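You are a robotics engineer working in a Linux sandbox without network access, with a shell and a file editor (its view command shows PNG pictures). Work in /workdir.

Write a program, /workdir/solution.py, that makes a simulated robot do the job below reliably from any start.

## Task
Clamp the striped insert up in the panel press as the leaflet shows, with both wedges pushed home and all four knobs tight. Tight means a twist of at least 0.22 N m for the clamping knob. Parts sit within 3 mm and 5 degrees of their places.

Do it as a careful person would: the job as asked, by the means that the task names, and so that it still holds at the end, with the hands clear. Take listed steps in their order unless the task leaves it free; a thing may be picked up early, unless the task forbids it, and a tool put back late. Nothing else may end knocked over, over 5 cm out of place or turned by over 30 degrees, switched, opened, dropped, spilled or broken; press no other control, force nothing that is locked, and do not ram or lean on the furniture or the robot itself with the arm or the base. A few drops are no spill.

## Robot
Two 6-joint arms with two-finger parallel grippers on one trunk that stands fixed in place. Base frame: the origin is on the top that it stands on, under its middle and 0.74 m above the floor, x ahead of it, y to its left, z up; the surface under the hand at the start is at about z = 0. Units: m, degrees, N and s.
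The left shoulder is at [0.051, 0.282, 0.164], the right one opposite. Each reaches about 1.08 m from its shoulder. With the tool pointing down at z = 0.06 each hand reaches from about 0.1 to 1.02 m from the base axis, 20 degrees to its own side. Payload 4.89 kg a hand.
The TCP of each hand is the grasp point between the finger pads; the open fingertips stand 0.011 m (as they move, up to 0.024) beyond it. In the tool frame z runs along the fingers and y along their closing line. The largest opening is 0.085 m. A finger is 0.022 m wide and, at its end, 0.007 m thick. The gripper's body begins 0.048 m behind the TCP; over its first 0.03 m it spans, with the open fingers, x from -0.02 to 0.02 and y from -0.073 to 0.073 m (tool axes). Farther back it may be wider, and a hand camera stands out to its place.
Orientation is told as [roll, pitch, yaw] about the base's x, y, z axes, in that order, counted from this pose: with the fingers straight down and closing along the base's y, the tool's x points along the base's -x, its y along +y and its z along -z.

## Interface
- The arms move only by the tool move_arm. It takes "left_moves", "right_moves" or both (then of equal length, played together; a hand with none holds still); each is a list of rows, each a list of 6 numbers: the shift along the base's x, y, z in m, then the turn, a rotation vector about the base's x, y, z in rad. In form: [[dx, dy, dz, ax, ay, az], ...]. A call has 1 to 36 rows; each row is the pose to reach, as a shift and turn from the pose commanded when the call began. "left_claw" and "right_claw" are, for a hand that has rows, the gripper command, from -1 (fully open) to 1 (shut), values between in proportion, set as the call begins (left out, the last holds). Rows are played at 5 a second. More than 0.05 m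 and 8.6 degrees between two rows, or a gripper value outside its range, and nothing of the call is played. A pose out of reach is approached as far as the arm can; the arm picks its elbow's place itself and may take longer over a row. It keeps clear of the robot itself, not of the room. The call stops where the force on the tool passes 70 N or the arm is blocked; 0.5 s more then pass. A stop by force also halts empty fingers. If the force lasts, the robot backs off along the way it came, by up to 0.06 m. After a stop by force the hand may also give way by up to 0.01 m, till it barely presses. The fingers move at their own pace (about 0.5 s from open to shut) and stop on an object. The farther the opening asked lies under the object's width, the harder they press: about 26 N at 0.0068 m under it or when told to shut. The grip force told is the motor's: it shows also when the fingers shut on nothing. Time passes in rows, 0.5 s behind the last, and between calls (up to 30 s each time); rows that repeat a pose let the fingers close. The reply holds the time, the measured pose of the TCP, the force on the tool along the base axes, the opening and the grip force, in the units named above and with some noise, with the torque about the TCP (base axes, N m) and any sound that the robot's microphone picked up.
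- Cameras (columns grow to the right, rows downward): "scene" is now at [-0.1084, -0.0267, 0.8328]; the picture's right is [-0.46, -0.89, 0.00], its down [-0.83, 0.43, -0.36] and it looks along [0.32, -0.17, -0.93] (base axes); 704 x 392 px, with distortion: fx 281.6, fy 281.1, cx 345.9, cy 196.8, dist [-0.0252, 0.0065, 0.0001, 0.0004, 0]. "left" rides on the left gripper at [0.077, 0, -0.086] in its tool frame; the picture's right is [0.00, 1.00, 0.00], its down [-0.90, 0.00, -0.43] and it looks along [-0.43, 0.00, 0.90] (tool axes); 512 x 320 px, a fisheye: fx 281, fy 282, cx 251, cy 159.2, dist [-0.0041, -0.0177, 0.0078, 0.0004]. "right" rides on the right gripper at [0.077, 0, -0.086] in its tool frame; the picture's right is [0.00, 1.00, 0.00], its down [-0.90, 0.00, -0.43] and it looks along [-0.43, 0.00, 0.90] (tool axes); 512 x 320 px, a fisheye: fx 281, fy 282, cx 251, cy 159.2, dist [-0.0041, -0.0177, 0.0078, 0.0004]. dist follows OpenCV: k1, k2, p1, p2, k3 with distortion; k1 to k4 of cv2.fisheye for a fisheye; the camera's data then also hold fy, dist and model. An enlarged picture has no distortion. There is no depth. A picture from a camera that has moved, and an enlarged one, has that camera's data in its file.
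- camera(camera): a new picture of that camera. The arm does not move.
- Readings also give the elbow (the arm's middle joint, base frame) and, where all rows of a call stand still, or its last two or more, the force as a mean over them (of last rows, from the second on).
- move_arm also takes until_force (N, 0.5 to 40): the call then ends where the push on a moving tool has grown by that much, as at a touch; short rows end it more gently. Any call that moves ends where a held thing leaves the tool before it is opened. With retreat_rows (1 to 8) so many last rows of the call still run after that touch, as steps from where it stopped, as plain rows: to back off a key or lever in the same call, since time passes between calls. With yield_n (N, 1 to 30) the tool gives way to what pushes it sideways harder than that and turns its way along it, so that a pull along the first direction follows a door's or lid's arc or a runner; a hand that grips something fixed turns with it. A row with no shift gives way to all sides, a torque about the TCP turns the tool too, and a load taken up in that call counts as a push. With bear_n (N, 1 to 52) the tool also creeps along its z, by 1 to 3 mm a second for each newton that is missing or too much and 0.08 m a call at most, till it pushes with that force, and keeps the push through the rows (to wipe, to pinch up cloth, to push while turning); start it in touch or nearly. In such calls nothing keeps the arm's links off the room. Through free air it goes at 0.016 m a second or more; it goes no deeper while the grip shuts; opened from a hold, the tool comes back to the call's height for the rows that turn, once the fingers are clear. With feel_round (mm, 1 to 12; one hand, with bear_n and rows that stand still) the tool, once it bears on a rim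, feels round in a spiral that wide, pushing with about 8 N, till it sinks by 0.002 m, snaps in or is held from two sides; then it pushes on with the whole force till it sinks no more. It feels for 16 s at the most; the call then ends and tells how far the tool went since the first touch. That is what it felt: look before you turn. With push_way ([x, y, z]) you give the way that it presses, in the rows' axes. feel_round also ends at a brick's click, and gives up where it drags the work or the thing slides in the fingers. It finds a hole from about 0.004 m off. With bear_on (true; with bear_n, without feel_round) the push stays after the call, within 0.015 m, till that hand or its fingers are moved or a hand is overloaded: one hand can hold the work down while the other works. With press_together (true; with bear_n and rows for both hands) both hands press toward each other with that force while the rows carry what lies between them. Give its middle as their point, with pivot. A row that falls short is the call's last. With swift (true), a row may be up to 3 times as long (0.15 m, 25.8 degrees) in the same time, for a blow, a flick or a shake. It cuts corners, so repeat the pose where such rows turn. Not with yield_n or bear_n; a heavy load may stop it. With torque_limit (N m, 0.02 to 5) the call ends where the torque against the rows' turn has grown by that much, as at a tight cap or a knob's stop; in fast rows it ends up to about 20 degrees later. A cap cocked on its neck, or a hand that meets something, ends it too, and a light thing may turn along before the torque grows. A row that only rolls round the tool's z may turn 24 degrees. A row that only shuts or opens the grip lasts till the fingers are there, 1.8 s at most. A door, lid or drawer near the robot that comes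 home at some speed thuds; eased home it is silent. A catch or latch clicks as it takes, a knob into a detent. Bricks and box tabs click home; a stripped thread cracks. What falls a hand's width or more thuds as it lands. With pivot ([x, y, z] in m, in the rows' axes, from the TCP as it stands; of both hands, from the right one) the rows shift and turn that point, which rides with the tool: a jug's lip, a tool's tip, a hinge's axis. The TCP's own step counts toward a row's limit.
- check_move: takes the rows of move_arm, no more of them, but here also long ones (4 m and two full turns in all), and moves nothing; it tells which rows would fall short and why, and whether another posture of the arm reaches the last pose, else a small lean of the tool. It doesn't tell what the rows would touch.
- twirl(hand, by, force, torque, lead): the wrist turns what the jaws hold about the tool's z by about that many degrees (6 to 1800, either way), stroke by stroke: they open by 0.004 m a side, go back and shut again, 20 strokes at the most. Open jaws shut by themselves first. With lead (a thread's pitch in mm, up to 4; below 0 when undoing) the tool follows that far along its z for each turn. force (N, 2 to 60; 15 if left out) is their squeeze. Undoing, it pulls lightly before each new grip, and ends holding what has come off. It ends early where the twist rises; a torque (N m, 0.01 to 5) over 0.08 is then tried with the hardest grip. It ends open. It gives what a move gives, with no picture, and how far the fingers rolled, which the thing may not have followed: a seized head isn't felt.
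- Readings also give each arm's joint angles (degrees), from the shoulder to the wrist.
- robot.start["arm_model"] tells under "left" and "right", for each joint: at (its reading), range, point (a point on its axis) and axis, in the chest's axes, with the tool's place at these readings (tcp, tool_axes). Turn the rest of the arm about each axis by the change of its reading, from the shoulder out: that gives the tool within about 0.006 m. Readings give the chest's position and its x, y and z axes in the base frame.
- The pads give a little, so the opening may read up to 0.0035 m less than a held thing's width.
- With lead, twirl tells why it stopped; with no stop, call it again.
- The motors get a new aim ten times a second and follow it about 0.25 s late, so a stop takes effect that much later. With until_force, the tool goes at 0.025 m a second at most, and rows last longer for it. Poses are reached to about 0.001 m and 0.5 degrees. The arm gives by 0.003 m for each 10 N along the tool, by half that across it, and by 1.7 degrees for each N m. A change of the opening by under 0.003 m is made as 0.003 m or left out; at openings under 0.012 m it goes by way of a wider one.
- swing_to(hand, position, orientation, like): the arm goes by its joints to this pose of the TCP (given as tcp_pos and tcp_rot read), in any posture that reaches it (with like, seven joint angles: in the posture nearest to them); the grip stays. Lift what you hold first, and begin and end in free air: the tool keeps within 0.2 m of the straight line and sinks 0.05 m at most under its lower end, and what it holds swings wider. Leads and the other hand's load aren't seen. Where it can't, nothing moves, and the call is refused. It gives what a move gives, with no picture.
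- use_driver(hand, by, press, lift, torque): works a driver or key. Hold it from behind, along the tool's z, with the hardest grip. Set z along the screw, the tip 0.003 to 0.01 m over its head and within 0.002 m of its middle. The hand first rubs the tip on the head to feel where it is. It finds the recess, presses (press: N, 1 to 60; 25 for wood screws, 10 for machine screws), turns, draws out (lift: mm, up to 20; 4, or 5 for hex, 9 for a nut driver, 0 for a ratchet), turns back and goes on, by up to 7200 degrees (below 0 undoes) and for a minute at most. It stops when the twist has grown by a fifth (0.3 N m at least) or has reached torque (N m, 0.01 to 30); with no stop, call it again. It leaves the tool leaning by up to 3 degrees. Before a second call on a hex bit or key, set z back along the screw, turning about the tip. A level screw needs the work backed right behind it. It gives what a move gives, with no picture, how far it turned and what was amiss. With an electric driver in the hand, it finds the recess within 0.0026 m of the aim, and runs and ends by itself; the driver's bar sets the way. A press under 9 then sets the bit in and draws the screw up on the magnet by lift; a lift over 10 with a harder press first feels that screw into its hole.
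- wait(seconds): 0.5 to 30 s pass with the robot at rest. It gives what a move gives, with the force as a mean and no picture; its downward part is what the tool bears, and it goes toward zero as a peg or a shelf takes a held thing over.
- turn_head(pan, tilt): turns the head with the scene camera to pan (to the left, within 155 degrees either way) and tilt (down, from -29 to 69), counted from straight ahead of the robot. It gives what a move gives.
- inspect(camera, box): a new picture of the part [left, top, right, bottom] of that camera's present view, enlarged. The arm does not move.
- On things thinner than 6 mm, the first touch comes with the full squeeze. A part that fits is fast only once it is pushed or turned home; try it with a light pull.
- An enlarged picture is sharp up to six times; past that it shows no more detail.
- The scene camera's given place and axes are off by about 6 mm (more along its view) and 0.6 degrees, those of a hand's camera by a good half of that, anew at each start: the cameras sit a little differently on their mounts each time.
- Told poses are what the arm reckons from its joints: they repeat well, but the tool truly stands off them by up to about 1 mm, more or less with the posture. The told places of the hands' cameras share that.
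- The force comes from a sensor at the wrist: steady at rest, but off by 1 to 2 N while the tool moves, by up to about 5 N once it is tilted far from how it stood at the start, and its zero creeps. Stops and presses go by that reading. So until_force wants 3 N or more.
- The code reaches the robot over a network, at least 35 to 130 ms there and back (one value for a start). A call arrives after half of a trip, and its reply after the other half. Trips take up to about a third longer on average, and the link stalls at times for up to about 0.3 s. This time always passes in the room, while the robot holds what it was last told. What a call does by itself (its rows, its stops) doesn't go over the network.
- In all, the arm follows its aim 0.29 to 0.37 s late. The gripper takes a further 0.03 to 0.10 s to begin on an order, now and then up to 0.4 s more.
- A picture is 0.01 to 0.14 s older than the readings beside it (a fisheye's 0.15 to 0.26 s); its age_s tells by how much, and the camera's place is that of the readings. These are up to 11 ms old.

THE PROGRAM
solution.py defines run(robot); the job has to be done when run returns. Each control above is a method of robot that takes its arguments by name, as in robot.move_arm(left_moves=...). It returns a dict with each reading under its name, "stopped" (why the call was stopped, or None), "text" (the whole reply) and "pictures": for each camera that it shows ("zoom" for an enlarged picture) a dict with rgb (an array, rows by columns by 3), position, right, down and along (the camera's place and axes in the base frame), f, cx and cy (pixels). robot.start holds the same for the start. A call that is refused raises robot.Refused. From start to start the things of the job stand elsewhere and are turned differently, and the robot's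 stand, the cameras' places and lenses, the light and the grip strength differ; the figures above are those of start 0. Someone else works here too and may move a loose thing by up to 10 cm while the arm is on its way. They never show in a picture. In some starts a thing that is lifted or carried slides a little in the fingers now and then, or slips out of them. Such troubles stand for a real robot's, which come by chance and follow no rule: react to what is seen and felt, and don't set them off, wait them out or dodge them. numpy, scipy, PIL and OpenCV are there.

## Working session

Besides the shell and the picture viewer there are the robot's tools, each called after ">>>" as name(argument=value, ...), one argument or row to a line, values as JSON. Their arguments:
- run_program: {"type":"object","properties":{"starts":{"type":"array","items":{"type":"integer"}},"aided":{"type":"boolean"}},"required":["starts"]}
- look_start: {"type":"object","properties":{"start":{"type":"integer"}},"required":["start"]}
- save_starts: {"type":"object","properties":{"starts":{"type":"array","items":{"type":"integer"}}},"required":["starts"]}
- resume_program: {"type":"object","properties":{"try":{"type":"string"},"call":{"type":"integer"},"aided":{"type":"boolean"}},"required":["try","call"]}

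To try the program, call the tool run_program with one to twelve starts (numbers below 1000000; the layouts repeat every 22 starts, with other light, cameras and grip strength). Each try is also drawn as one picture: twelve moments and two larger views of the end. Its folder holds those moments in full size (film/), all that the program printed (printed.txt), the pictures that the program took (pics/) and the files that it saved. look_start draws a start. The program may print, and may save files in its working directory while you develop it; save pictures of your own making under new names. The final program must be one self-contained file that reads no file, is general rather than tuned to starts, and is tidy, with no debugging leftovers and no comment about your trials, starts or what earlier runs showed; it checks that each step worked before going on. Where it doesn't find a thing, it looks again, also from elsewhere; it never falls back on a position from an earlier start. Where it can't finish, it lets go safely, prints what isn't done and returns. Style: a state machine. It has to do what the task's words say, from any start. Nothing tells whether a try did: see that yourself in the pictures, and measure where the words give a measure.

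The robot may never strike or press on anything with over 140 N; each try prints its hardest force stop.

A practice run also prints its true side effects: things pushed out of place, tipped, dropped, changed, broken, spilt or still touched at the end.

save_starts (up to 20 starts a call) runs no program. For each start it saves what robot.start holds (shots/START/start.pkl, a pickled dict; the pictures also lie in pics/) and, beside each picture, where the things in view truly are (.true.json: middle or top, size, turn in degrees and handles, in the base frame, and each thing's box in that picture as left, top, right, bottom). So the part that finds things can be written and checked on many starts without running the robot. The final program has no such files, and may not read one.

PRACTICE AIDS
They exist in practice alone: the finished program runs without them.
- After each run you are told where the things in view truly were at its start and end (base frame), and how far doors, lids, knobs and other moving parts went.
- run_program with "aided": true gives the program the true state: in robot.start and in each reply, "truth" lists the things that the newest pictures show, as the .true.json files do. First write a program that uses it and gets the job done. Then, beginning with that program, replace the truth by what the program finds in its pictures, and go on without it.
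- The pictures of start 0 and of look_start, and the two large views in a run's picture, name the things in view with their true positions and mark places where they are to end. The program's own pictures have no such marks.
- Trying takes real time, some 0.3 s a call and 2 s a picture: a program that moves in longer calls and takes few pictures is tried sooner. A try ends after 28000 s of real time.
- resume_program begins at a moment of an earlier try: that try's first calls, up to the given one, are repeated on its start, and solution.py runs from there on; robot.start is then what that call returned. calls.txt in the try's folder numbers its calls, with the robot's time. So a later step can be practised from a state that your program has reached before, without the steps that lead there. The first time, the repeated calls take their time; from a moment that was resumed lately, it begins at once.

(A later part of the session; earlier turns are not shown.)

```bash
cd /workdir && cat src/4_plan.py
```

```text
# ---------------------------------------------------------------- room to move

CRUISE = 0.115
TALL = 0.1


class Room:
    """What stands in the way, as points on the tops of things. What overhangs counts as solid."""

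    def __init__(self, points):
        self.points = points

    def near(self, point, radius):
        return Room(self.points[np.linalg.norm(self.points[:, :2] - point[:2], axis=1) < radius])

    def between(self, low, high=np.inf):
        return Room(self.points[(self.points[:, 2] > low) & (self.points[:, 2] <= high)])

    def offsets(self, pose, boxes, enough):
        """How far beside and how far under each box the points are that may come within this distance."""
        points = self.points[self.points[:, 2] > pose[2] + boxes[:, 4].min() - enough]
        x, y = to_local(level(pose), points[:, :2]).T
        close = ((x > boxes[:, 0].min() - enough) & (x < boxes[:, 1].max() + enough)
                 & (abs(y) < boxes[:, 3].max() + enough))
        x, y, z = x[close], abs(y[close]), points[close, 2]
        x0, x1, y0, y1, underside = boxes.T[..., None]
        beside = np.hypot(np.maximum(x0 - x, x - x1).clip(0), np.maximum(y0 - y, y - y1).clip(0))
        return beside, pose[2] + underside - z

    def clearance(self, pose, boxes, enough=0.02):
        """The least distance from these boxes of a hand at this pose to anything."""
        beside, under = self.offsets(pose, boxes, enough)
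        return float(np.hypot(beside, under.clip(0)).min(initial=enough))

    def floor(self, pose, boxes, margin, over=0.014):
        """The height, that of the pose at least, at which the boxes pass over all that is within the margin."""
        beside, under = self.offsets(pose, boxes, max(margin, over))
        return pose[2] + float((over - under[beside <= margin]).max(initial=0.0))


def part_box(part):
    """A part as a box in the frame in which it is given."""
    x, y = part.body.outline.T
    return np.array([(x.min(), x.max(), 0.0, abs(y).max(), part.z)])


def space_round(part, room, enough):
    """How near the part is to anything that rises over its underside."""
    return room.clearance(pose_at(part.frame, 0.0), part_box(Part(part.kind, np.zeros(3), -1.0)), enough)


@dataclass
class Grip:
    """A way to set the hand on something. load is the part in the hand's level frame, shift a way to drag it."""
    pose: np.ndarray
    opening: float
    cost: float = 0.0
    part: Part = None
    load: Part = None
    shift: np.ndarray = None


def holds(kind):
    """Places of the hand in a part's frame, each with a cost. They keep a part's end under the camera."""
    if kind.tint is None:
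        return [((0.0, 0.0, yaw), 0.0) for yaw in range(0, 360, 60 if kind is KNOB else 15)]
    if kind is WEDGE:
        return [((0.023, 0.0, 0.0), 0.0), ((0.023, 0.0, 180.0), 1.5)]
    least = kind.length / 2 - (0.081 if kind is CAUL else 0.074)
    return [(compose((0, 0, flip), (-least - more, 0, 0)), 40 * more)
            for flip in (0.0, 180.0) for more in (0.0, 0.008, 0.016, 0.024)]


def grips_on(part, room):
    """The grips for which there is room, best first."""
    kind, grips = part.kind, []
    room = room.near(part.frame, kind.length / 2 + 0.13)
    if space_round(part, room.between(TALL), 0.005) < 0.005:
        return grips
    depth = {BAR: 0.007, WEDGE: 0.009, CAUL: 0.014, KNOB: 0.012, WASHER: 0.006}.get(kind, 0.010)
    if kind is WASHER and part.z < RAIL_TOP / 2:
        depth = 0.0027
    for place, cost in holds(kind):
        frame, span = compose(part.frame, place), kind.span(place[0])
        pose = pose_at(frame, part.z + kind.height - depth + tip_length(span))
        margin, opening = max((min(0.7 * play, room.clearance(pose, hand_boxes(span + 2 * play))), span + 2 * play)
                              for play in (0.007, 0.0045, 0.003, 0.002))
        overhead = room.between(TALL).clearance(pose, hand_boxes(opening))
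        if margin > 0.0013 and overhead > 0.004:
            load = Part(kind, relative(frame, part.frame), part.z - pose[2])
            grips.append(Grip(pose, opening, cost + 1000 * (0.005 - margin) + 50 * (0.02 - overhead), part, load))
    return sorted(grips, key=lambda grip: grip.cost)


def fingertips_on(part):
    """Ways to bear on a part's top: with both fingertips, or with one of the open hand."""
    kind = part.kind
    opening = max(0.0, 0.4 * kind.length - 0.016)
    for turn, aside in itertools.product((90.0, -90.0), (0.0, 0.005, -0.005)):
        yield compose(part.frame, (0.0, aside, turn)), opening, 100 * abs(aside)
    for yaw, finger in itertools.product(range(0, 360, 30), (0.046, -0.046)):
        yield compose((*part.frame[:2], yaw), (0.0, finger, 0.0)), FULL_OPENING, 3.0


def drags_for(part, room):
    """Ways to draw a hemmed-in part to where it can be taken, best first."""
    kind, drags = part.kind, []
    room = room.near(part.frame, kind.length / 2 + 0.22)
    beside = room.between(part.z + 0.003, TALL)
    tightest = space_round(part, beside, 0.003)
    for way in ring(1.0, 8) @ turn_z(part.frame[2])[:2, :2].T:
        ends = []
        for length in np.arange(0.004, 0.09, 0.004):
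            moved = Part(kind, part.frame + [*(way * length), 0], part.z)
            if space_round(moved, beside, 0.003) < tightest - 1e-4 or len(ends) > 4:
                break
            ends += [(grip.cost + 50 * length, length) for grip in grips_on(moved, room)[:1]]
        for frame, opening, cost in fingertips_on(part) if ends else ():
            pose, shift = pose_at(frame, part.z + kind.height + tip_length(opening)), way * min(ends)[1]
            margin = min(room.clearance(pose + [*(shift * share), 0, 0], hand_boxes(opening), 0.008)
                         for share in (0.0, 0.5, 1.0))
            if margin > 0.002:
                drags.append(Grip(pose, opening, min(ends)[0] + cost - 300 * margin, part, shift=shift))
    return sorted(drags, key=lambda drag: drag.cost)


def courses(arm, start, goal):
    """Ways across: straight, round the arm's base, and with the turn or a bend in one half."""
    def through(*corners):
        path = [corners[0]]
        for a, b in zip(corners, corners[1:]):
            count = 1 + int(np.linalg.norm(b[:2] - a[:2]) / 0.015 + abs(b[3] - a[3]) / 8)
            path += list(np.linspace(a, b, count + 1)[1:])

    yield through(start, goal)
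    yield through(start, *arm.arc(start, goal, 8))
    middle = (start + goal) / 2
    for ahead, yaw in itertools.product((0.0, 0.12), (start[3], goal[3])):
        yield through(start, np.array([middle[0] + ahead, *middle[1:3], yaw]), goal)


def routes(arm, goal, boxes, room, lowest):
    """Clear paths to a pose that stay as low as what they cross allows, best first."""
    start, goal = arm.aim, arm.unwound(goal)
    low, tall = room.between(-1.0, TALL), room.between(TALL)
    margin = 0.9 * min(tall.clearance(pose, boxes) for pose in (start, goal))
    found = []
    for path in courses(arm, start, goal):
        path[:, 2] = lowest
        floors = np.array([max(low.floor(pose, boxes, 0.018), tall.floor(pose, boxes, margin)) for pose in path])
        floors[[0, -1]] = np.maximum(floors[[0, -1]], [start[2], goal[2]])
        moves = abs(np.diff(path, axis=0))
        along = np.r_[0.0, np.cumsum(np.hypot(moves[:, 0], moves[:, 1]) + 0.0015 * moves[:, 3])]
        path[:, 2] = (floors - (abs(along[:, None] - along) - 0.015).clip(0)).max(1)
        if floors.max() < 0.42 and all(arm.clear_of_itself(pose, boxes) for pose in path):
            found.append((floors.max() + 0.2 * along[-1], [*path, goal]))
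    return [path for _, path in sorted(found, key=lambda way: way[0])]
```

```bash
cd /workdir && cat src/5_cell.py
```

```text
# ---------------------------------------------------------------- the bench and the arms

class Cell:
    """The two arms and what is known of the bench."""

    def __init__(self, robot):
        self.robot = robot
        self.arms = [Arm(robot, hand) for hand in HANDS]
        self.press = None
        self.scene_press = None
        self.feet = [Prism(ring(0.085, 16, arm.base), 0.0, top) for top in (0.05, 0.25) for arm in self.arms]
        self.fixed = np.vstack([prism.roof() for prism in POST + self.feet])
        self.shades = []
        self.loose = []
        self.seated = []
        self.load = None

    # -- what is where

    def on_press(self, pose):
        """A pose that is given in the press's frame, in the base frame."""
        return pose_at(compose(self.press, level(pose)), pose[2])

    def bodies(self, without=None, loose=None):
        """The press, what sits in it and the loose parts."""
        parts = [*(self.loose if loose is None else loose),
                 *(part.placed(self.press) for part in self.seated if part is not without)]
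        return [prism.placed(self.press) for prism in PRESS_BODY] + [p.body for p in parts if p is not without]

    def room(self, without=None):
        return Room(np.vstack([self.fixed, *(prism.roof() for prism in self.bodies(without))]))

    def boxes(self, opening=None):
        boxes = hand_boxes(self.arm.width)
        if opening is not None:
            boxes = np.vstack([boxes[:5], hand_boxes(opening)])
        return boxes if self.load is None else np.vstack([boxes, part_box(self.load)])

    # -- moving about

    def park(self, arm):
        if arm.parked:
            return
        high = np.array([arm.aim[0], arm.aim[1], 0.38, arm.aim[3]])
        ready = arm.raised(np.clip(arm.side * arm.heading(high)[0], -15, 160), 0.38)
        if not arm.follow([high, *arm.arc(high, ready), *arm.arc(ready, arm.raised(160, 0.45))]):
            raise Trouble(f"the {arm.hand} arm was stopped on its way aside")
        arm.parked = True

    def use(self, arm):
        """Make this the working arm, with the other one out of its way."""
        for other in self.arms:
            if other is not arm:
                self.park(other)
        self.arm, was_parked, arm.parked = arm, arm.parked, False
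        if was_parked and not arm.follow(arm.arc(arm.aim, arm.raised(-15, 0.38))):
            raise Trouble(f"the {arm.hand} arm was stopped on its way to the bench")
        if arm.press is not None:
            self.press = arm.press

    def route(self, goal, then=None, opening=None):
        """A path to the goal that the arm can follow, and on to a second pose; None if there is none."""
        arm = self.arm
        beyond = [] if then is None else [arm.unwound(then)]
        if any(abs(arm.roll(pose)) > ROLL_LIMIT for pose in (goal, *beyond)):
            return None
        lowest = CRUISE if self.load is None else 0.034 - self.load.z
        for path in routes(arm, goal, self.boxes(opening), self.room(), lowest)[:3]:
            if not arm.shortfall(path + beyond):
                return path
        return None

    def travel(self, path, opening=None):
        """Follow a path, the slower the nearer it comes to things."""
        if path is None:
            raise Trouble("no clear way leads there")
        room, boxes = self.room(), self.boxes(opening)
        gaps = np.array([room.clearance(pose, boxes, 0.075) for pose in (self.arm.aim, *path)])
        steps = np.clip(0.6 * np.minimum(gaps[1:], gaps[:-1]), 0.012, 0.045 if self.load is None else 0.02)
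        if not self.arm.follow(path, step=steps, hold=2, opening=opening):
            raise Trouble(f"the arm was stopped on its way: {self.arm.reply['stopped']}")
        self.arm.settle()

    def effort(self, arm, pose):
        """What it costs to work at this pose with this arm."""
        reach = arm.heading(pose)[1]
        if not 0.16 < reach < 0.88 or abs(arm.roll(pose)) > ROLL_LIMIT:
            return np.inf
        return 30 * max(0.0, 0.25 - reach, reach - 0.7) + abs(arm.roll(pose)) / 200

    def reach(self, grips, above, extra=lambda arm, grip: 0.0):
        """Bring an empty hand this far over the cheapest grip that an arm can get to; that grip."""
        options = [(grip.cost + self.effort(arm, grip.pose) + extra(arm, grip)
                    + (abs(wrap(grip.pose[3] - arm.aim[3])) / 200 if arm is self.arm else 2.0), arm, grip)
                   for grip in grips for arm in self.arms]
        options = sorted((option for option in options if option[0] < np.inf), key=lambda option: option[0])
        for arm in dict.fromkeys(option[1] for option in options):
            self.use(arm)
            for grip in [option[2] for option in options if option[1] is arm][:10]:
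                path = self.route(grip.pose + [0, 0, above, 0], grip.pose, grip.opening)
                if path:
                    self.travel(path, grip.opening)
                    return grip
        return None

    def shift(self, pose, step=0.012, **options):
        if not self.arm.line(pose, step=step, **options):
            raise Trouble(f"the hand was stopped: {self.arm.reply['stopped']}")

    def height(self, z):
        """The present aim at another height."""
        return pose_at(level(self.arm.aim), z)

    def rise(self, by=0.03, to=CRUISE):
        self.shift(self.height(max(to, self.arm.aim[2] + by)), hold=1)
        self.arm.settle()

    def lower(self, z, force=6.0, step=0.004):
        """Go down to this height or to a touch; how far above it the hand ends."""
        self.arm.line(self.height(z), step=step, until_force=force)
        return self.arm.position[2] - z

    def grip(self, opening):
        """Set the opening and wait for the fingers."""
        self.arm.send([self.arm.aim] * 3, opening)

    def holding(self, kind):
        """Whether the fingers stand as wide as a part of this kind."""
        narrowest, widest = {WEDGE: (0.011, 0.021), KNOB: (0.030, 0.036)}.get(kind, (kind.width, kind.width))
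        return narrowest - 0.0035 < self.arm.width < widest + 0.002 and self.arm.read("grasp_force") > 5

    # -- looking

    def overview(self):
        for arm in self.arms:
            self.park(arm)
        self.robot.turn_head(pan=0, tilt=62)
        boxes = [[u - 125, v - 69, u + 125, v + 69] for u in (235, 465) for v in (160, 285)]
        return [View(self.robot.inspect(camera="scene", box=b)["pictures"]["zoom"]) for b in boxes]

    def calibrate(self, arm):
        """Find the press with this hand's camera from several sides, and with it the camera's true mount."""
        self.use(arm)
        corners = to_world(self.press, np.insert(PLATE, 2, FENCE_TOP, axis=1))
        views = []
        for x, y, z, yaw in ((0.0, 0.06, 0.24, 0), (0.0, -0.09, 0.18, 0), (0.0, -0.02, 0.16, -90),
                             (-0.03, 0.0, 0.16, -170), (0.03, 0.03, 0.14, 80)):
            path = self.route(self.on_press((x, arm.side * y, z, arm.side * yaw)), opening=FULL_OPENING)
            if path:
                self.travel(path, FULL_OPENING)
                views.append(arm.look(corners))
        if len(views) < 3:
            raise Trouble("the press can't be looked at from enough sides")
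        state = [*self.press[:2], 0.0, self.press[2], 0.0, 0.0]
        rough = fit_edges(views[:1], PRESS_EDGES, state, [0.012, 0.012, 0.004, 1.0, 0, 0])
        fit = fit_edges(views, PRESS_EDGES, rough.state * [1, 1, 0, 1, 0, 0], [0.004, 0.004, 0, 0.6, 0, 0],
                        mount_spread=[0.003] * 3 + [0.4] * 3)
        if not fit.holds(0.7, 500):
            raise Trouble("the hand's camera doesn't make out the press")
        arm.mount, arm.press = fit.mount, fit.frame
        self.press = arm.press

    def map_fixtures(self, views, seen_press):
        """Note the leaflet and the wall."""
        leaflet, back = find_leaflet(views, seen_press), find_back_edge(views, seen_press)
        wall = compose(self.press, (back + 0.005, 0.0, 0.0))
        self.fixed = np.vstack([prism.roof() for prism in POST + self.feet + [p.placed(wall) for p in WALL]])
        self.shades = [Prism(box(0.0, 1.0, -1.0, 1.0), 0.0, 0.001).placed(wall), *POST[:2], *self.feet[:2]]
        if leaflet is not None:
            leaflet = compose(self.press, relative(seen_press, leaflet))
            self.fixed = np.vstack([self.fixed, to_world(leaflet, LEAFLET_POINTS)])
            self.shades.append(LEAFLET_SHADE.placed(leaflet))

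    def note(self, found, wanted):
        """Keep the likeliest of these findings as the loose parts; the neighbours' things lie farther off."""
        def likelihood(part):
            return part.score - 0.2 * (abs(to_local(self.press, part.frame[:2])[1]) > 0.44)
        self.loose = []
        for part in sorted(found, key=likelihood, reverse=True):
            missing = wanted.count(part.kind) > sum(other.kind is part.kind for other in self.loose)
            if missing and not any(overlap(part, other) and other.kind is part.kind for other in self.loose):
                self.loose.append(part)

    def map_parts(self, views, seen, wanted):
        """Find the loose parts in the overview, after laying its press on the one that the hands saw."""
        offset = compose(seen.frame, inverse(self.press))
        views = [view.within(offset, seen.state[2]) for view in views]
        kinds = [kind for kind in KINDS if kind in wanted]
        self.note(find_parts(views, kinds, (-0.12, -0.62), (0.75, 0.62), self.bodies(loose=[]) + self.shades), wanted)

    def map_rail(self):
        """The washers lie on a rail: its ridge runs along the line that most of them are on."""
        spots = np.array([part.frame[:2] for part in self.loose if part.kind is WASHER])
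        lines = [np.array([*a, math.degrees(math.atan2(*(b - a)[::-1]))])
                 for a, b in itertools.combinations(spots, 2)]
        if lines:
            line = min(lines, key=lambda f: np.minimum(abs(to_local(f, spots)[:, 1]), 0.01).sum())
            along = to_local(line, spots)[:, 0]
            ridge = Prism(box(along.min() - 0.04, along.max() + 0.04, -0.004, 0.004), 0.0, RAIL_TOP)
            self.fixed = np.vstack([self.fixed, ridge.placed(line).roof()])

    def locate(self, part):
        """Look for the part under the hand, and note it and its neighbours where they are. None if it's gone."""
        reach = part.kind.length / 2 + 0.035
        view = self.arm.look(np.insert(ring(reach, 12, part.frame[:2]), 2, part.z + 0.01, axis=1))
        self.loose.remove(part)
        cover = [prism.placed(self.press) for prism in PRESS_BODY] + self.shades
        found = find_parts([view], [part.kind], part.frame[:2] - reach - 0.02, part.frame[:2] + reach + 0.02, cover)
        found = [p for p in found if p.score > 0.65 and p.distance(part.frame) < 0.03]
        if not found:
            return None
        part = min(found, key=lambda p: p.distance(part.frame))
        for index, other in enumerate(self.loose):
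            if space_round(part, Room(other.body.roof()), 0.035) < 0.035:
                seen = refine([view], other, [*cover, part.body], 0.004)
                if seen.score > 0.6:
                    self.loose[index] = seen
        self.loose.append(part)
        return part

    def measure_load(self, slack):
        """Look where the part is in the hand; the view."""
        arm, load = self.arm, self.load
        frame, z = level(arm.pose), arm.position[2]
        near, reach = load.body.outline[:, 0].min(), load.kind.width / 2 + 0.015 + slack
        window = box(max(near - 0.02 - slack, -0.11), 0.02, -reach, reach)
        view = arm.look(to_world(frame, np.insert(window, 2, z + load.z + load.kind.height, axis=1)))
        held = fit_held(view.within(frame, z), load, slack) if self.holding(load.kind) else None
        if held is None:
            raise Trouble(f"the {load.kind.name} doesn't show in the hand as it should")
        self.load = held
        return view

    def press_in(self, view):
        """The press's frame as a view from the hand shows it."""
        cover = [part.placed(self.press).body for part in self.seated]
        if self.load is not None:
            cover.append(self.load.placed(level(self.arm.pose), self.arm.position[2]).body)
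        fit = fit_edges([view.within(self.press, 0.0, cover)], PRESS_EDGES, np.zeros(6),
                        [0.0006, 0.0006, 0, 0.1, 0, 0], search=False)
        return compose(self.press, fit.frame) if fit.holds(0.55, 12) else self.press

    def inspect_seat(self, part, slack=0.002):
        """The fit, in the press's frame, of a part that should sit there; None if it doesn't show."""
        kind = part.kind
        corners = posed(part.placed(self.press).state, kind.edges.points)
        view = self.arm.look(np.vstack([corners + [dx, dy, 0] for dx, dy in ring(0.02, 4)]))
        view = view.within(self.press_in(view))
        view.cover += PRESS_BODY[1:] + [other.body for other in self.seated if other.body.top > part.body.top + 0.001]
        spread = {WASHER: [0.0005, 0.0005, 0.004, 0, 0, 0], KNOB: [0.0005, 0.0005, 0.004, 20.0, 0, 0]}.get(
            kind, [slack, slack, 0.0005, 0.7, 1.0, 0])
        fit = fit_edges([view], kind.edges, part.state, spread)
        return fit if fit.holds(0.55, 25) else None

    def scan(self, kind, point, wanted):
        """Look down on this spot from higher up, and note the parts of this kind there."""
        spots = [(np.array(point[:2]) + aside, np.linalg.norm(aside)) for aside in (np.zeros(2), *ring(0.07, 4))]
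        room, boxes = self.room(), hand_boxes(FULL_OPENING)
        grips = [Grip(np.array([*spot, 0.24, yaw]), FULL_OPENING, 20 * off)
                 for spot, off in spots for yaw in (0, 90, -90, 180)]
        if self.reach([grip for grip in grips if room.clearance(grip.pose, boxes) > 0.019], 0.0) is None:
            return
        reach = 0.13 + kind.length / 2
        view = self.arm.look(np.insert(ring(reach, 12, point[:2]), 2, 0.0, axis=1))
        cover = self.bodies(loose=[]) + self.shades
        found = [part for part in find_parts([view], [kind], point[:2] - reach, point[:2] + reach, cover)
                 if part.score > 0.65]
        self.note(found + [part for part in self.loose
                           if not any(overlap(part, new) and part.kind is kind for new in found)], wanted)
```

```bash
cd /workdir && cat src/6_job.py; cat dev/debug.py dev/lib.py resume.py build.sh
```

```text
# ---------------------------------------------------------------- the job

WEDGE_HOME = 0.0663
LEAD = 1.25
TIGHT = 0.35


@dataclass(eq=False)
class Step:
    """A part's place in the press, and where it is set down before it is pushed there."""
    home: Part
    landing: np.ndarray


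def leaflet_steps():
    steps, edge = [], FENCE_X
    for kind in (MAPLE, WALNUT, PADAUK, WALNUT, MAPLE, BAR):
        home = np.array([edge - kind.width / 2, 0.0, 90.0])
        steps.append(Step(Part(kind, home, PLATE_TOP), home - [0.0088 if kind is BAR else 0.018, 0, 0]))
        edge -= kind.width
    for side in (-1, 1):
        home = np.array([edge - 0.0076, side * WEDGE_HOME, side * 94.09])
        steps.append(Step(Part(WEDGE, home, PLATE_TOP), home + [-0.0022, side * 0.031, 0]))
    caul_z = PLATE_TOP + MAPLE.height
    seats = [Part(CAUL, np.array([0.0, y, 0.0]), caul_z) for y in (-STUD_Y, STUD_Y)]
    for kind, z in ((WASHER, caul_z + CAUL.height), (KNOB, caul_z + CAUL.height + WASHER.height)):
        seats += [Part(kind, np.array([*stud, 0.0]), z) for stud in STUDS]
    return steps + [Step(seat, seat.frame) for seat in seats]


class Job(Cell):
    """The state machine. Each state is a method that returns the next one."""

    def __init__(self, robot):
        super().__init__(robot)
        self.steps = leaflet_steps()
        self.part = None
        self.lost_at = None
        self.troubles = 0
        self.pushes = 0

    def run(self, state):
        while state is not None:
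            try:
                state = state()
            except (Trouble, self.robot.Refused) as trouble:
                print(f"{state.__name__}: {trouble}")
                self.troubles += 1
                state = self.recover if self.troubles < 4 else None

    @property
    def step(self):
        return self.steps[0]

    @property
    def kind(self):
        return self.step.home.kind

    @property
    def due(self):
        """The steps that may come next: like parts in like places are taken in any order."""
        return list(itertools.takewhile(lambda step: step.home.kind is self.kind, self.steps))

    @property
    def wanted(self):
        return [step.home.kind for step in self.steps]

    def landings(self, step, load, press):
        """The poses of the hand that bring this load to a step's landing."""
        period = 15.0 if load.kind.tint is None else load.kind.period
        return [pose_at(compose(compose(press, step.landing + [0, 0, turn]), inverse(load.frame)), step.home.z - load.z)
                for turn in np.arange(0, 360, period)]

    # -- finding and taking a part

    def survey(self):
        views = self.overview()
        seen = find_press(views)
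        if seen is None:
            raise Trouble("the press isn't in sight")
        self.press, self.scene_press = seen.frame, seen
        levelled = [view.within(np.zeros(3), seen.state[2]) for view in views]
        self.map_fixtures(levelled, seen.frame)
        for arm in self.arms:
            self.calibrate(arm)
        self.map_fixtures(levelled, seen.frame)
        self.map_parts(views, seen, self.wanted)
        self.map_rail()
        return self.approach

    def placing_effort(self, arm, grip):
        if grip.load is None:
            return 0.0
        return min(5.0, *(self.effort(arm, pose) for step in self.due
                          for pose in self.landings(step, grip.load, self.press)))

    def approach(self):
        """Bring a hand over the easiest part of the kind that is due, and look at it."""
        if not self.steps:
            return self.tighten
        parts = [part for part in self.loose if part.kind is self.kind]
        if not parts:
            return self.search
        grips = [grip for part in parts for grip in grips_on(part, self.room(part))]
        grips += [drag for part in parts for drag in drags_for(part, self.room(part))] if not grips else []
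        grip = self.reach(grips, 0.085, self.placing_effort)
        if grip is None:
            raise Trouble(f"no hand can get at a {self.kind.name}")
        self.lost_at = grip.part.frame[:2]
        self.part = self.locate(grip.part)
        return self.search if self.part is None else self.pick

    def pick(self):
        part = self.part
        grip = self.reach(grips_on(part, self.room(part)), 0.035, self.placing_effort)
        if grip is None:
            return self.draw_clear
        if self.lower(grip.pose[2]) > 0.002:
            raise Trouble(f"the fingers met something beside the {part.kind.name}")
        self.grip(0.0)
        if not self.holding(part.kind):
            raise Trouble(f"the fingers didn't shut on the {part.kind.name}")
        self.load = Part(part.kind, grip.load.frame, part.z - self.arm.position[2])
        self.loose.remove(part)
        self.shift(self.height(grip.pose[2] + 0.02), step=0.007, hold=1)
        self.measure_load(0.008)
        return self.carry

    def draw_clear(self):
        """Draw a part that is hemmed in a little way along the bench, with fingertips on its top."""
        part = self.part
        drag = self.reach(drags_for(part, self.room(part)), 0.025)
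        if drag is None:
            raise Trouble(f"there is no room to take the {part.kind.name}")
        if self.lower(drag.pose[2] - 0.002, step=0.003) > 0.0055:
            raise Trouble(f"the fingers met something over the {part.kind.name}")
        self.arm.line(self.arm.aim + [*drag.shift, 0, 0], step=0.002, bear_n=8.0)
        self.rise()
        part.frame = part.frame + [*drag.shift, 0]
        return self.approach

    # -- putting it in its place

    def height_to_pass(self):
        """How far over its seat the present part clears what it has to go into."""
        top = STUD_TOP if self.kind in (CAUL, WASHER, KNOB) else PLATE_TOP + MAPLE.height
        return top - self.step.home.z

    def carry(self):
        arm, room = self.arm, self.room()
        boxes, above = hand_boxes(arm.width + 0.006), self.height_to_pass() + 0.012
        options = [(self.effort(arm, pose) + abs(arm.unwound(pose)[3] - arm.aim[3]) / 200
                    + np.linalg.norm(pose[:2] - arm.aim[:2])
                    - 200 * room.clearance(pose + [0, 0, 0.012, 0], boxes), step, pose)
                   for step in self.due for pose in self.landings(step, self.load, self.press)]
        for _, step, pose in sorted(options, key=lambda option: option[0])[:10]:
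            path = self.route(pose + [0, 0, above, 0], pose)
            if path:
                self.steps.insert(0, self.steps.pop(self.steps.index(step)))
                self.travel(path)
                return self.seat
        return self.put_aside

    def line_up(self, slack, above):
        """Look, and bring the load this far over its landing; the hand's pose at the landing."""
        arm = self.arm
        press = self.press_in(self.measure_load(slack))
        poses = self.landings(self.step, self.load, press)
        pose = arm.unwound(min(poses, key=lambda p: abs(wrap(p[3] - arm.aim[3]))))
        if self.kind.tint is None:
            pose = pose_at(compose((*compose(press, self.step.landing)[:2], arm.aim[3]), (*-self.load.frame[:2], 0)), pose[2])
        elif self.kind.length == BAR.length:
            pose = pose_at(compose(level(pose), (-0.0003, 0.0, 0.0)), pose[2])
        self.shift(pose + [0, 0, above, 0], hold=2)
        return pose

    def wiggle(self, pose, offsets):
        """Slide the load about on what it has met, bearing lightly, and try again; how far it stays high."""
        arm = self.arm
        z = arm.position[2] - 0.0015
        arm.follow([pose_at(compose(level(pose), (x, y, 0.0)), z) for x, y in offsets], step=0.001, until_force=20.0)
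        arm.line(pose_at(level(pose), z))
        return self.lower(pose[2] - 0.002, step=0.003) - 0.002

    def seat(self):
        arm, step, kind = self.arm, self.step, self.kind
        above = self.height_to_pass() + 0.004
        self.line_up(0.006, above + 0.002)
        pose = self.line_up(0.0015, above)
        pose[:2] += np.clip(arm.aim[:2] - arm.position[:2], -0.0006, 0.0006)
        arm.line(pose - [0, 0, 0.002, 0], step=0.003, until_force=6.0)
        short, allowed = arm.position[2] - pose[2], {BAR: 0.0055, WASHER: 0.0045}.get(kind, 0.0025)
        print(f"{kind.name}: {1000 * short:.1f} mm over its seat")
        if kind is KNOB:
            return self.thread
        if short > allowed:
            offsets = [(0, 0), (0.0025, 0), (-0.0025, 0)] if kind.length == BAR.length else ring(0.0015, 8)
            short = self.wiggle(pose, offsets)
            print(f"{kind.name}: {1000 * short:.1f} mm over its seat after wiggle")
        if short > allowed:
            raise Trouble(f"the {kind.name} doesn't go down")
        self.grip(arm.width + (0.004 if kind is BAR else 0.0055))
        self.load, self.pushes = None, 0
        self.seated.append(Part(kind, step.landing.copy(), step.home.z))
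        self.rise()
        return self.push_up if kind.length == BAR.length else self.drive_wedge if kind is WEDGE else self.check

    def set_fingers_down(self, x, y):
        """Set the shut fingers just over the plate at this spot of the press; their pose in its frame."""
        poses = [np.array([x, y, PLATE_TOP + 0.0035 + tip_length(0.0), yaw]) for yaw in (90.0, -90.0)]
        room, boxes = self.room().between(TALL), hand_boxes(0.0)
        grips = [Grip(pose, 0.0, -200 * room.clearance(pose, boxes)) for pose in map(self.on_press, poses)]
        grip = self.reach(grips, 0.02)
        if grip is None:
            raise Trouble(f"no hand can get behind the {self.kind.name}")
        pose = poses[grip is grips[1]]
        self.arm.line(self.on_press(pose), step=0.004, until_force=6.0)
        if self.arm.position[2] > pose[2] + 0.002:
            raise Trouble(f"the fingers met something behind the {self.kind.name}")
        return pose

    def push_up(self):
        """Push the stave or bar against what is there before it."""
        part, home = self.seated[-1], self.step.home
        pose = self.set_fingers_down(part.frame[0] - part.kind.width / 2 - 0.018, 0.0)
        pose[0] = home.frame[0] - part.kind.width / 2 - 0.0125
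        self.arm.line(self.on_press(pose + [0.003, 0, 0, 0]), step=0.003, until_force=15.0)
        self.shift(self.on_press(pose - [0.005, 0, 0, 0]))
        part.frame = home.frame.copy()
        self.rise()
        return self.check

    def drive_wedge(self):
        """Push the wedge along the bar to its place: by its thick end, or back by its thin one."""
        wedge, home = self.seated[-1], self.step.home
        out = math.copysign(1.0, wedge.frame[1] - home.frame[1])
        reach = out * (WEDGE.length / 2 + 0.011)
        pose = self.set_fingers_down(-0.082 if out * home.frame[1] > 0 else -0.088, wedge.frame[1] + reach + out * 0.006)
        arm, pose[1] = self.arm, home.frame[1] + reach
        if arm.line(self.on_press(pose + [0, out * 0.002, 0, 0]), step=0.002, until_force=10.0):
            lag = np.clip(to_local(self.press, arm.position[:2])[1] - pose[1] - out * 0.002, -0.001, 0.001)
            arm.line(self.on_press(pose - [0, lag, 0, 0]), step=0.001, until_force=10.0)
        wedge.frame = np.array([home.frame[0], to_local(self.press, arm.position[:2])[1] - reach, home.frame[2]])
        self.shift(self.on_press(pose + [0, wedge.frame[1] - home.frame[1] + out * 0.005, 0, 0]))
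        self.rise()
        return self.check

    def thread(self):
        arm, step = self.arm, self.step
        for k in range(3):
            arm.reply = self.robot.twirl(hand=arm.hand, by=1800, force=15, torque=0.3, lead=LEAD)
            print("twirl", arm.read("tcp_pos"), arm.read("tcp_rot"), arm.reply["text"][:400])
        arm.resync()
        self.load = None
        self.seated.append(Part(KNOB, step.landing.copy(), step.home.z))
        self.rise()
        return self.check

    def check(self):
        """Look whether the part sits in its place."""
        part, home = self.seated[-1], self.step.home
        seen = self.inspect_seat(part)
        if seen is None:
            print(f"check: the {part.kind.name} doesn't show")
        else:
            part.frame = seen.frame
            off = seen.frame - home.frame
            self.pushes += 1
            if part.kind is WEDGE and not -0.0007 < off[1] * np.sign(home.frame[1]) < 0.001 and self.pushes < 4:
                return self.drive_wedge
            if part.kind.length == BAR.length and off[0] < -0.0018 and self.pushes < 3:
                return self.push_up
        self.steps.pop(0)
        self.troubles = 0
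        return self.approach

    def tighten(self):
        return self.finish

    def finish(self):
        for arm in self.arms:
            self.park(arm)
        return None

    # -- when something goes wrong

    def recover(self):
        """Get the hand up and find out what it holds."""
        arm = self.arm
        arm.wait()
        if self.load is not None and self.holding(self.load.kind):
            self.rise(0.02, 0.0)
            return self.put_aside
        if self.load is not None:
            self.load, self.lost_at = None, arm.aim[:2].copy()
        if self.part in self.loose:
            self.loose.remove(self.part)
        self.grip(min(arm.width + 0.004, FULL_OPENING))
        self.rise()
        return self.search

    def put_aside(self):
        """Set the load down on a free spot of the bench, to take it anew."""
        arm, load, room = self.arm, self.load, self.room()
        boxes = np.vstack([hand_boxes(arm.width + 0.014), part_box(load)])
        poses = [self.on_press((x, y, -load.z, wrap(arm.aim[3] - self.press[2]) + turn)) for turn in (0, 90, -90)
                 for x in np.arange(-0.26, 0.25, 0.03) for y in np.arange(-0.36, 0.37, 0.03)]
        costs = [min(3.0, max(self.effort(other, pose) for other in self.arms)) + self.effort(arm, pose)
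                 + 2 * np.linalg.norm(pose[:2] - arm.aim[:2]) - 150 * room.clearance(pose, boxes, 0.03) for pose in poses]
        for index in np.argsort(costs)[:8]:
            pose = poses[index]
            path = self.route(pose + [0, 0, 0.035, 0], pose) if room.clearance(pose, boxes) > 0.006 else None
            if path:
                self.travel(path)
                self.lower(pose[2] - 0.01, step=0.003)
                self.grip(arm.width + 0.012)
                self.loose.append(Part(load.kind, compose(level(arm.pose), load.frame), 0.0, 1.0))
                self.load = None
                self.rise()
                return self.approach
        raise Trouble(f"there is no room to set the {load.kind.name} down")

    def search(self):
        """Find a missing part again: near where it was, else in a new overview."""
        kind = self.kind
        if self.lost_at is not None:
            self.scan(kind, self.lost_at, self.wanted)
        if sum(part.kind is kind for part in self.loose) < self.wanted.count(kind):
            views = self.overview()
            seen = fit_edges(views, PRESS_EDGES, self.scene_press.state, [0.001, 0.001, 0.001, 0.2, 0, 0],
                             self.bodies()[len(PRESS_BODY):])
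            self.map_parts(views, seen, self.wanted)
        if not any(part.kind is kind for part in self.loose):
            raise Trouble(f"no {kind.name} is in sight")
        return self.approach


def run(robot):
    job = Job(robot)
    job.run(job.survey)


# ---- development only: logging
import pickle, time, traceback
np.set_printoptions(precision=4, suppress=True, linewidth=170)
_log = open("log.txt", "w")
def log(*a):
    print(*a, file=_log, flush=True)
_print = print
def print(*a, **k):
    if "file" in k: return _print(*a, **k)
    _print(*a, file=_log, flush=True)
    if ": " in str(a[0]) and "over its seat" not in str(a[0]): _print(*a)
_fit = fit_edges
def fit_edges(views, edges, state, spread, *a, **k):
    f = _fit(views, edges, state, spread, *a, **k)
    import sys
    who = sys._getframe(1).f_code.co_name
    if who != "refine":
        log("   fit", who, "d", np.round((f.state - np.array(state)) * [1e3, 1e3, 1e3, 1, 1, 1], 2), "sup", round(f.support, 2), f.count, *([np.round(f.mount * [1e3, 1e3, 1e3, 1, 1, 1], 2)] if k.get("mount_spread") else []))
    return f
CALLS = [0]
class Counted:
    def __init__(self, robot): self._r = robot
    def __getattr__(self, name):
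        v = getattr(self._r, name)
        if name in ("start", "Refused"): return v
        def call(*a, **k):
            CALLS[0] += 1
            r = v(*a, **k)
            if name == "check_move":
                bad = [r[x] for x in r if "short" in x]
                if bad: log("   #", CALLS[0], "check", str(bad)[:90])
            elif name == "inspect": log("   #", CALLS[0], "inspect", k)
            elif name in ("twirl",) or "feel_round" in k: log("   #", CALLS[0], name, {x: y for x, y in k.items() if "moves" not in x}, {x: y for x, y in r.items() if not x.startswith(("left_", "right_", "chest", "head", "text", "pictures", "truth"))})
            return r
        return call
_send = Arm.send
def send(self, path, opening=None, **o):
    ok = _send(self, path, opening, **o)
    log("   #", CALLS[0], self.hand[0], len(path), np.round(path[-1], 4), "" if opening is None else round(opening, 4), o or "", "err", np.round((self.position - path[-1][:3]) * 1e3, 1), self.read("tcp_rot")[:2], "F", self.force, "w", self.width, (self.reply["stopped"] or "")[:150], *[(x, y) for x, y in self.reply.items() if "sound" in x or "heard" in x])
    return ok
Arm.send = send
_look = Arm.look
def look(self, points):
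    v = _look(self, points)
    w = copy.copy(v); w.logs = None; w.rgb = v.rgb.astype(np.uint8); w.cover = [(p.outline, p.foot, p.top) for p in v.cover]
    j = JOB[0]
    pickle.dump(dict(view=vars(w), pose=self.pose, width=self.width, press=j.press, load=None if j.load is None else (j.load.kind.name, j.load.frame, j.load.z),
                     seated=[(p.kind.name, p.frame, p.z) for p in j.seated], loose=[(p.kind.name, p.frame, p.z) for p in j.loose]), open(f"look_{CALLS[0]}.pkl", "wb"))
    return v
Arm.look = look
JOB = [None]
_init = Job.__init__
def init(self, robot):
    JOB[0] = self; _init(self, robot)
Job.__init__ = init
def freeze(o, memo=None):
    memo = {} if memo is None else memo
    if id(o) in memo: return ("@ref", memo[id(o)][0])
    if isinstance(o, Kind): return ("@kind", o.name)
    if isinstance(o, Counted): return ("@robot",)
    if type(o).__name__ in ("Job", "Arm", "Part", "Prism", "Step", "Grip", "Room", "Fit", "Load"):
        memo[id(o)] = (len(memo), o)
        return ("@obj", type(o).__name__, memo[id(o)][0], {k: freeze(v, memo) for k, v in vars(o).items()})
    if isinstance(o, (list, tuple)): return ("@seq", type(o).__name__, [freeze(v, memo) for v in o])
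    if isinstance(o, dict): return ("@dict", [(freeze(k, memo), freeze(np.zeros((*v.shape[:2], 0)) if k == "rgb" else v, memo)) for k, v in o.items() if k not in ("pictures", "text", "truth")])
    if isinstance(o, np.ndarray): return ("@arr", o.shape, o.astype(np.float32 if o.size > 1000 else float).tobytes())
    if isinstance(o, np.generic): return o.item()
    if callable(o): return None
    return o
def _wrap(name):
    f = getattr(Job, name)
    def g(self):
        log("==", name, self.steps[0].home.kind.name if self.steps else "", "call", CALLS[0], "t", round(self.arm.reply["t"]), "cpu", round(time.process_time()))
        with open(f"state_{CALLS[0]}_{name}.pkl", "wb") as fh: pickle.dump(freeze(self), fh)
        return f(self)
    g.__name__ = name
    setattr(Job, name, g)
for _n, _f in list(vars(Job).items()):
    if hasattr(_f, '__code__') and _f.__code__.co_argcount == 1 and _n not in ("run", "height_to_pass"): _wrap(_n)
_run = run
def run(robot):
    try: _run(Counted(robot))
    except Exception:
        log(traceback.format_exc()); raise
import glob,sys,time
sys.path.insert(0,'/workdir/dev');sys.path.insert(0,'/workdir')
from u import load,truth,rect,tri,onz
from PIL import Image
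exec(''.join(open(f).read() for f in sorted(glob.glob('/workdir/src/*.py'))))
np.set_printoptions(precision=4,suppress=True,linewidth=170)
def draw(view,edges,state,im=None,col=(0,255,0)):
    if im is None: im=view.rgb.astype(np.uint8).copy()
    for a in view.project(posed(state,edges.points[~edges.lower])):
        if abs(a).max()<2000: cv2.circle(im,(int(round(a[0])),int(round(a[1]))),0,col,-1)
    return im
import pickle
KN={k.name:k for k in KINDS}
def getlook(f):
    L=pickle.load(open(f,'rb')); v=View.__new__(View); v.__dict__.update(L['view'])
    v.rgb=v.rgb.astype(np.float32); v.logs=np.log(cv2.GaussianBlur(v.rgb,(0,0),0.7)+20); v.cover=[Prism(*c) for c in v.cover]
    L['view']=v
    if L['load']: L['load']=Part(KN[L['load'][0]],*L['load'][1:])
    for k in ('seated','loose'): L[k]=[Part(KN[p[0]],*p[1:]) for p in L[k]]
    return L
def draw2(view,edges,state,im=None,col=(0,255,0)):
    if im is None: im=view.rgb.astype(np.uint8).copy()
    P=posed(state,edges.points); n=posed(state,edges.points+edges.normals)-P
    k=view.shows(P)&(~edges.lower|(((view.eye-P)*n).sum(1)>.003))
    for a in view.project(P[k]): cv2.circle(im,(int(round(a[0])),int(round(a[1]))),1,col,-1)
    return im
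exec(open('/workdir/dev/thaw.py').read())
def getstate(f): return thaw(pickle.load(open(f,'rb')))
# python3 resume.py runs/X/state_N_name.pkl [extra.py]: builds a solution.py that goes on from that state
import sys,os,base64,zlib,re
f=sys.argv[1]; n,name=re.search(r'state_(\d+)_(\w+)\.pkl',f).groups()
blob=base64.b64encode(zlib.compress(open(f,'rb').read())).decode()
open('/tmp/res.py','w').write(open('/workdir/dev/thaw.py').read()+f"""
import base64, zlib
CALLS[0] = {n}
def _run(robot):
    job = thaw(pickle.loads(zlib.decompress(base64.b64decode('{blob}'))), robot); JOB[0] = job
    if 'experiment' in globals(): return experiment(job)
    job.run(getattr(job, '{name}'))
""")
os.system('/workdir/build.sh /workdir/dev/debug.py /tmp/res.py '+' '.join(sys.argv[2:]))
print('resume at call',n)
#!/bin/bash
# ./build.sh [extra files]: concatenates src/*.py and extras into solution.py
cd /workdir; cat src/*.py "$@" > solution.py; python3 -c "import ast;ast.parse(open('/workdir/solution.py').read())"
```

```bash
cd /workdir && ls runs | tail -8; ls runs/015_start2 | head -5; grep -n "70\|stopped\|left the tool" runs/015_start2/log.txt | grep -v "call\|inspect" | cut -c1-260 | grep -i "force\|left the tool\|passed" | grep -v until_force | head; grep -n "^==" runs/015_start2/log.txt | awk '{printf "%s %s %s %s | ", $2,$3,$(NF-4),$(NF-2)}'
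```

```text
013_start17
013_start2
013_start6
014_start2
015_start0
015_start17
015_start2
015_start4
calls.txt
film
film.png
log.txt
look_105.pkl
397:   # 308 l 8 [  0.3625   0.0363   0.115  -87.9   ]   err [ -0.9   2.2 -59.3] [-0.2, 0.0] F [ 0.3 -0.3 -0.3] w 0.0794 stopped in row 3 (left hand): the held thing left the tool; the commanded pose is now the measured one
398:draw_clear: the hand was stopped: stopped in row 3 (left hand): the held thing left the tool; the commanded pose is now the measured one
578:   # 429 twirl {'hand': 'left', 'by': 1800, 'force': 15, 'torque': 0.3, 'lead': 1.25} {'stopped': None, 't': 764.6, 'stops so far': '1, the hardest at 70 N', 'fingers rolled': 1060.0, 'strokes': 7}
591:   # 430 twirl {'hand': 'left', 'by': 1800, 'force': 15, 'torque': 0.3, 'lead': 1.25} {'stopped': None, 't': 825.7, 'stops so far': '1, the hardest at 70 N', 'fingers rolled': 900.0, 'strokes': 6}
604:   # 431 twirl {'hand': 'left', 'by': 1800, 'force': 15, 'torque': 0.3, 'lead': 1.25} {'stopped': 'the twist at the wrist rose to the torque asked for', 't': 870.8, 'stops so far': '1, the hardest at 70 N', 'fingers rolled': 254.0, 'strokes': 5}
646:   # 450 twirl {'hand': 'left', 'by': 1800, 'force': 15, 'torque': 0.3, 'lead': 1.25} {'stopped': None, 't': 959.1, 'stops so far': '1, the hardest at 70 N', 'fingers rolled': 1050.0, 'strokes': 7}
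659:   # 451 twirl {'hand': 'left', 'by': 1800, 'force': 15, 'torque': 0.3, 'lead': 1.25} {'stopped': 'the grip shut on nothing', 't': 1009.7, 'stops so far': '1, the hardest at 70 N', 'fingers rolled': 540.0, 'strokes': 4}
672:   # 452 twirl {'hand': 'left', 'by': 1800, 'force': 15, 'torque': 0.3, 'lead': 1.25} {'stopped': 'the jaws are shut, and hold nothing', 't': 1011.9, 'stops so far': '1, the hardest at 70 N', 'fingers rolled': 0.0, 'strokes': 0}
715:   # 471 twirl {'hand': 'left', 'by': 1800, 'force': 15, 'torque': 0.3, 'lead': 1.25} {'stopped': None, 't': 1103.7, 'stops so far': '1, the hardest at 70 N', 'fingers rolled': 1100.0, 'strokes': 7}
728:   # 472 twirl {'hand': 'left', 'by': 1800, 'force': 15, 'torque': 0.3, 'lead': 1.25} {'stopped': None, 't': 1167.5, 'stops so far': '1, the hardest at 70 N', 'fingers rolled': 900.0, 'strokes': 6}
survey maple 0 0 | approach maple 46 93 | pick maple 49 122 | carry maple 55 130 | seat maple 57 136 | push_up maple 64 144 | check maple 70 153 | approach walnut 71 153 | pick walnut 74 156 | carry walnut 80 164 | seat walnut 82 170 | push_up walnut 89 179 | check walnut 95 188 | approach padauk 96 188 | pick padauk 99 191 | carry padauk 105 198 | seat padauk 107 204 | push_up padauk 114 212 | check padauk 120 222 | approach walnut 121 222 | pick walnut 140 250 | carry walnut 146 257 | seat walnut 148 263 | push_up walnut 155 271 | check walnut 161 280 | approach maple 162 280 | pick maple 165 284 | carry maple 171 291 | seat maple 173 298 | push_up maple 180 307 | check maple 186 316 | approach pressure 187 316 | pick pressure 194 341 | carry pressure 200 349 | seat pressure 202 356 | push_up pressure 209 364 | check pressure 215 373 | approach wedge 216 373 | pick wedge 219 379 | carry wedge 225 386 | seat wedge 227 394 |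 drive_wedge wedge 234 402 | check wedge 241 415 | approach wedge 242 415 | pick wedge 249 441 | draw_clear wedge 249 441 | approach wedge 254 451 | pick wedge 257 455 | carry wedge 263 463 | seat wedge 266 475 | drive_wedge wedge 273 484 | check wedge 280 496 | approach caul 281 496 | pick caul 284 501 | carry caul 290 509 | seat caul 292 514 | check caul 299 523 | approach caul 300 523 | pick caul 303 528 | draw_clear caul 303 528 | recover caul 308 537 | search caul 311 541 | approach caul 314 543 | pick caul 317 548 | carry caul 323 556 | seat caul 325 561 | check caul 332 570 | approach washer 333 570 | pick washer 336 575 | carry washer 342 582 | seat washer 344 587 | check washer 351 595 | approach washer 352 595 | pick washer 355 598 | carry washer 361 606 | seat washer 363 611 | check washer 373 623 | approach washer 374 623 | pick washer 377 627 | carry washer 383 634 | seat washer 385 641 | check washer 392 649 | approach washer 393 649 | pick washer 396 654 | carry washer 402 662 | seat washer 404 669 | check washer 411 677 | approach knob 412 677 | pick knob 415 682 | carry knob 421 690 | seat knob 423 695 | thread knob 428 700 | check knob 432 872 | approach knob 433 872 | pick knob 436 877 | carry knob 442 884 | seat knob 444 890 | thread knob 449 894 | check knob 453 1013 | approach knob 454 1013 | pick knob 457 1018 | carry knob 463 1026 | seat knob 465 1034 | thread knob 470 1038 | check knob 474 1212 | approach knob 475 1212 | pick knob 482 1239 | carry knob 488 1248 | seat knob 491 1258 | thread knob 496 1262 | check knob 500 1311 | approach call 501 1311 | tighten call 501 1311 | finish call 501 1311 | 
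```

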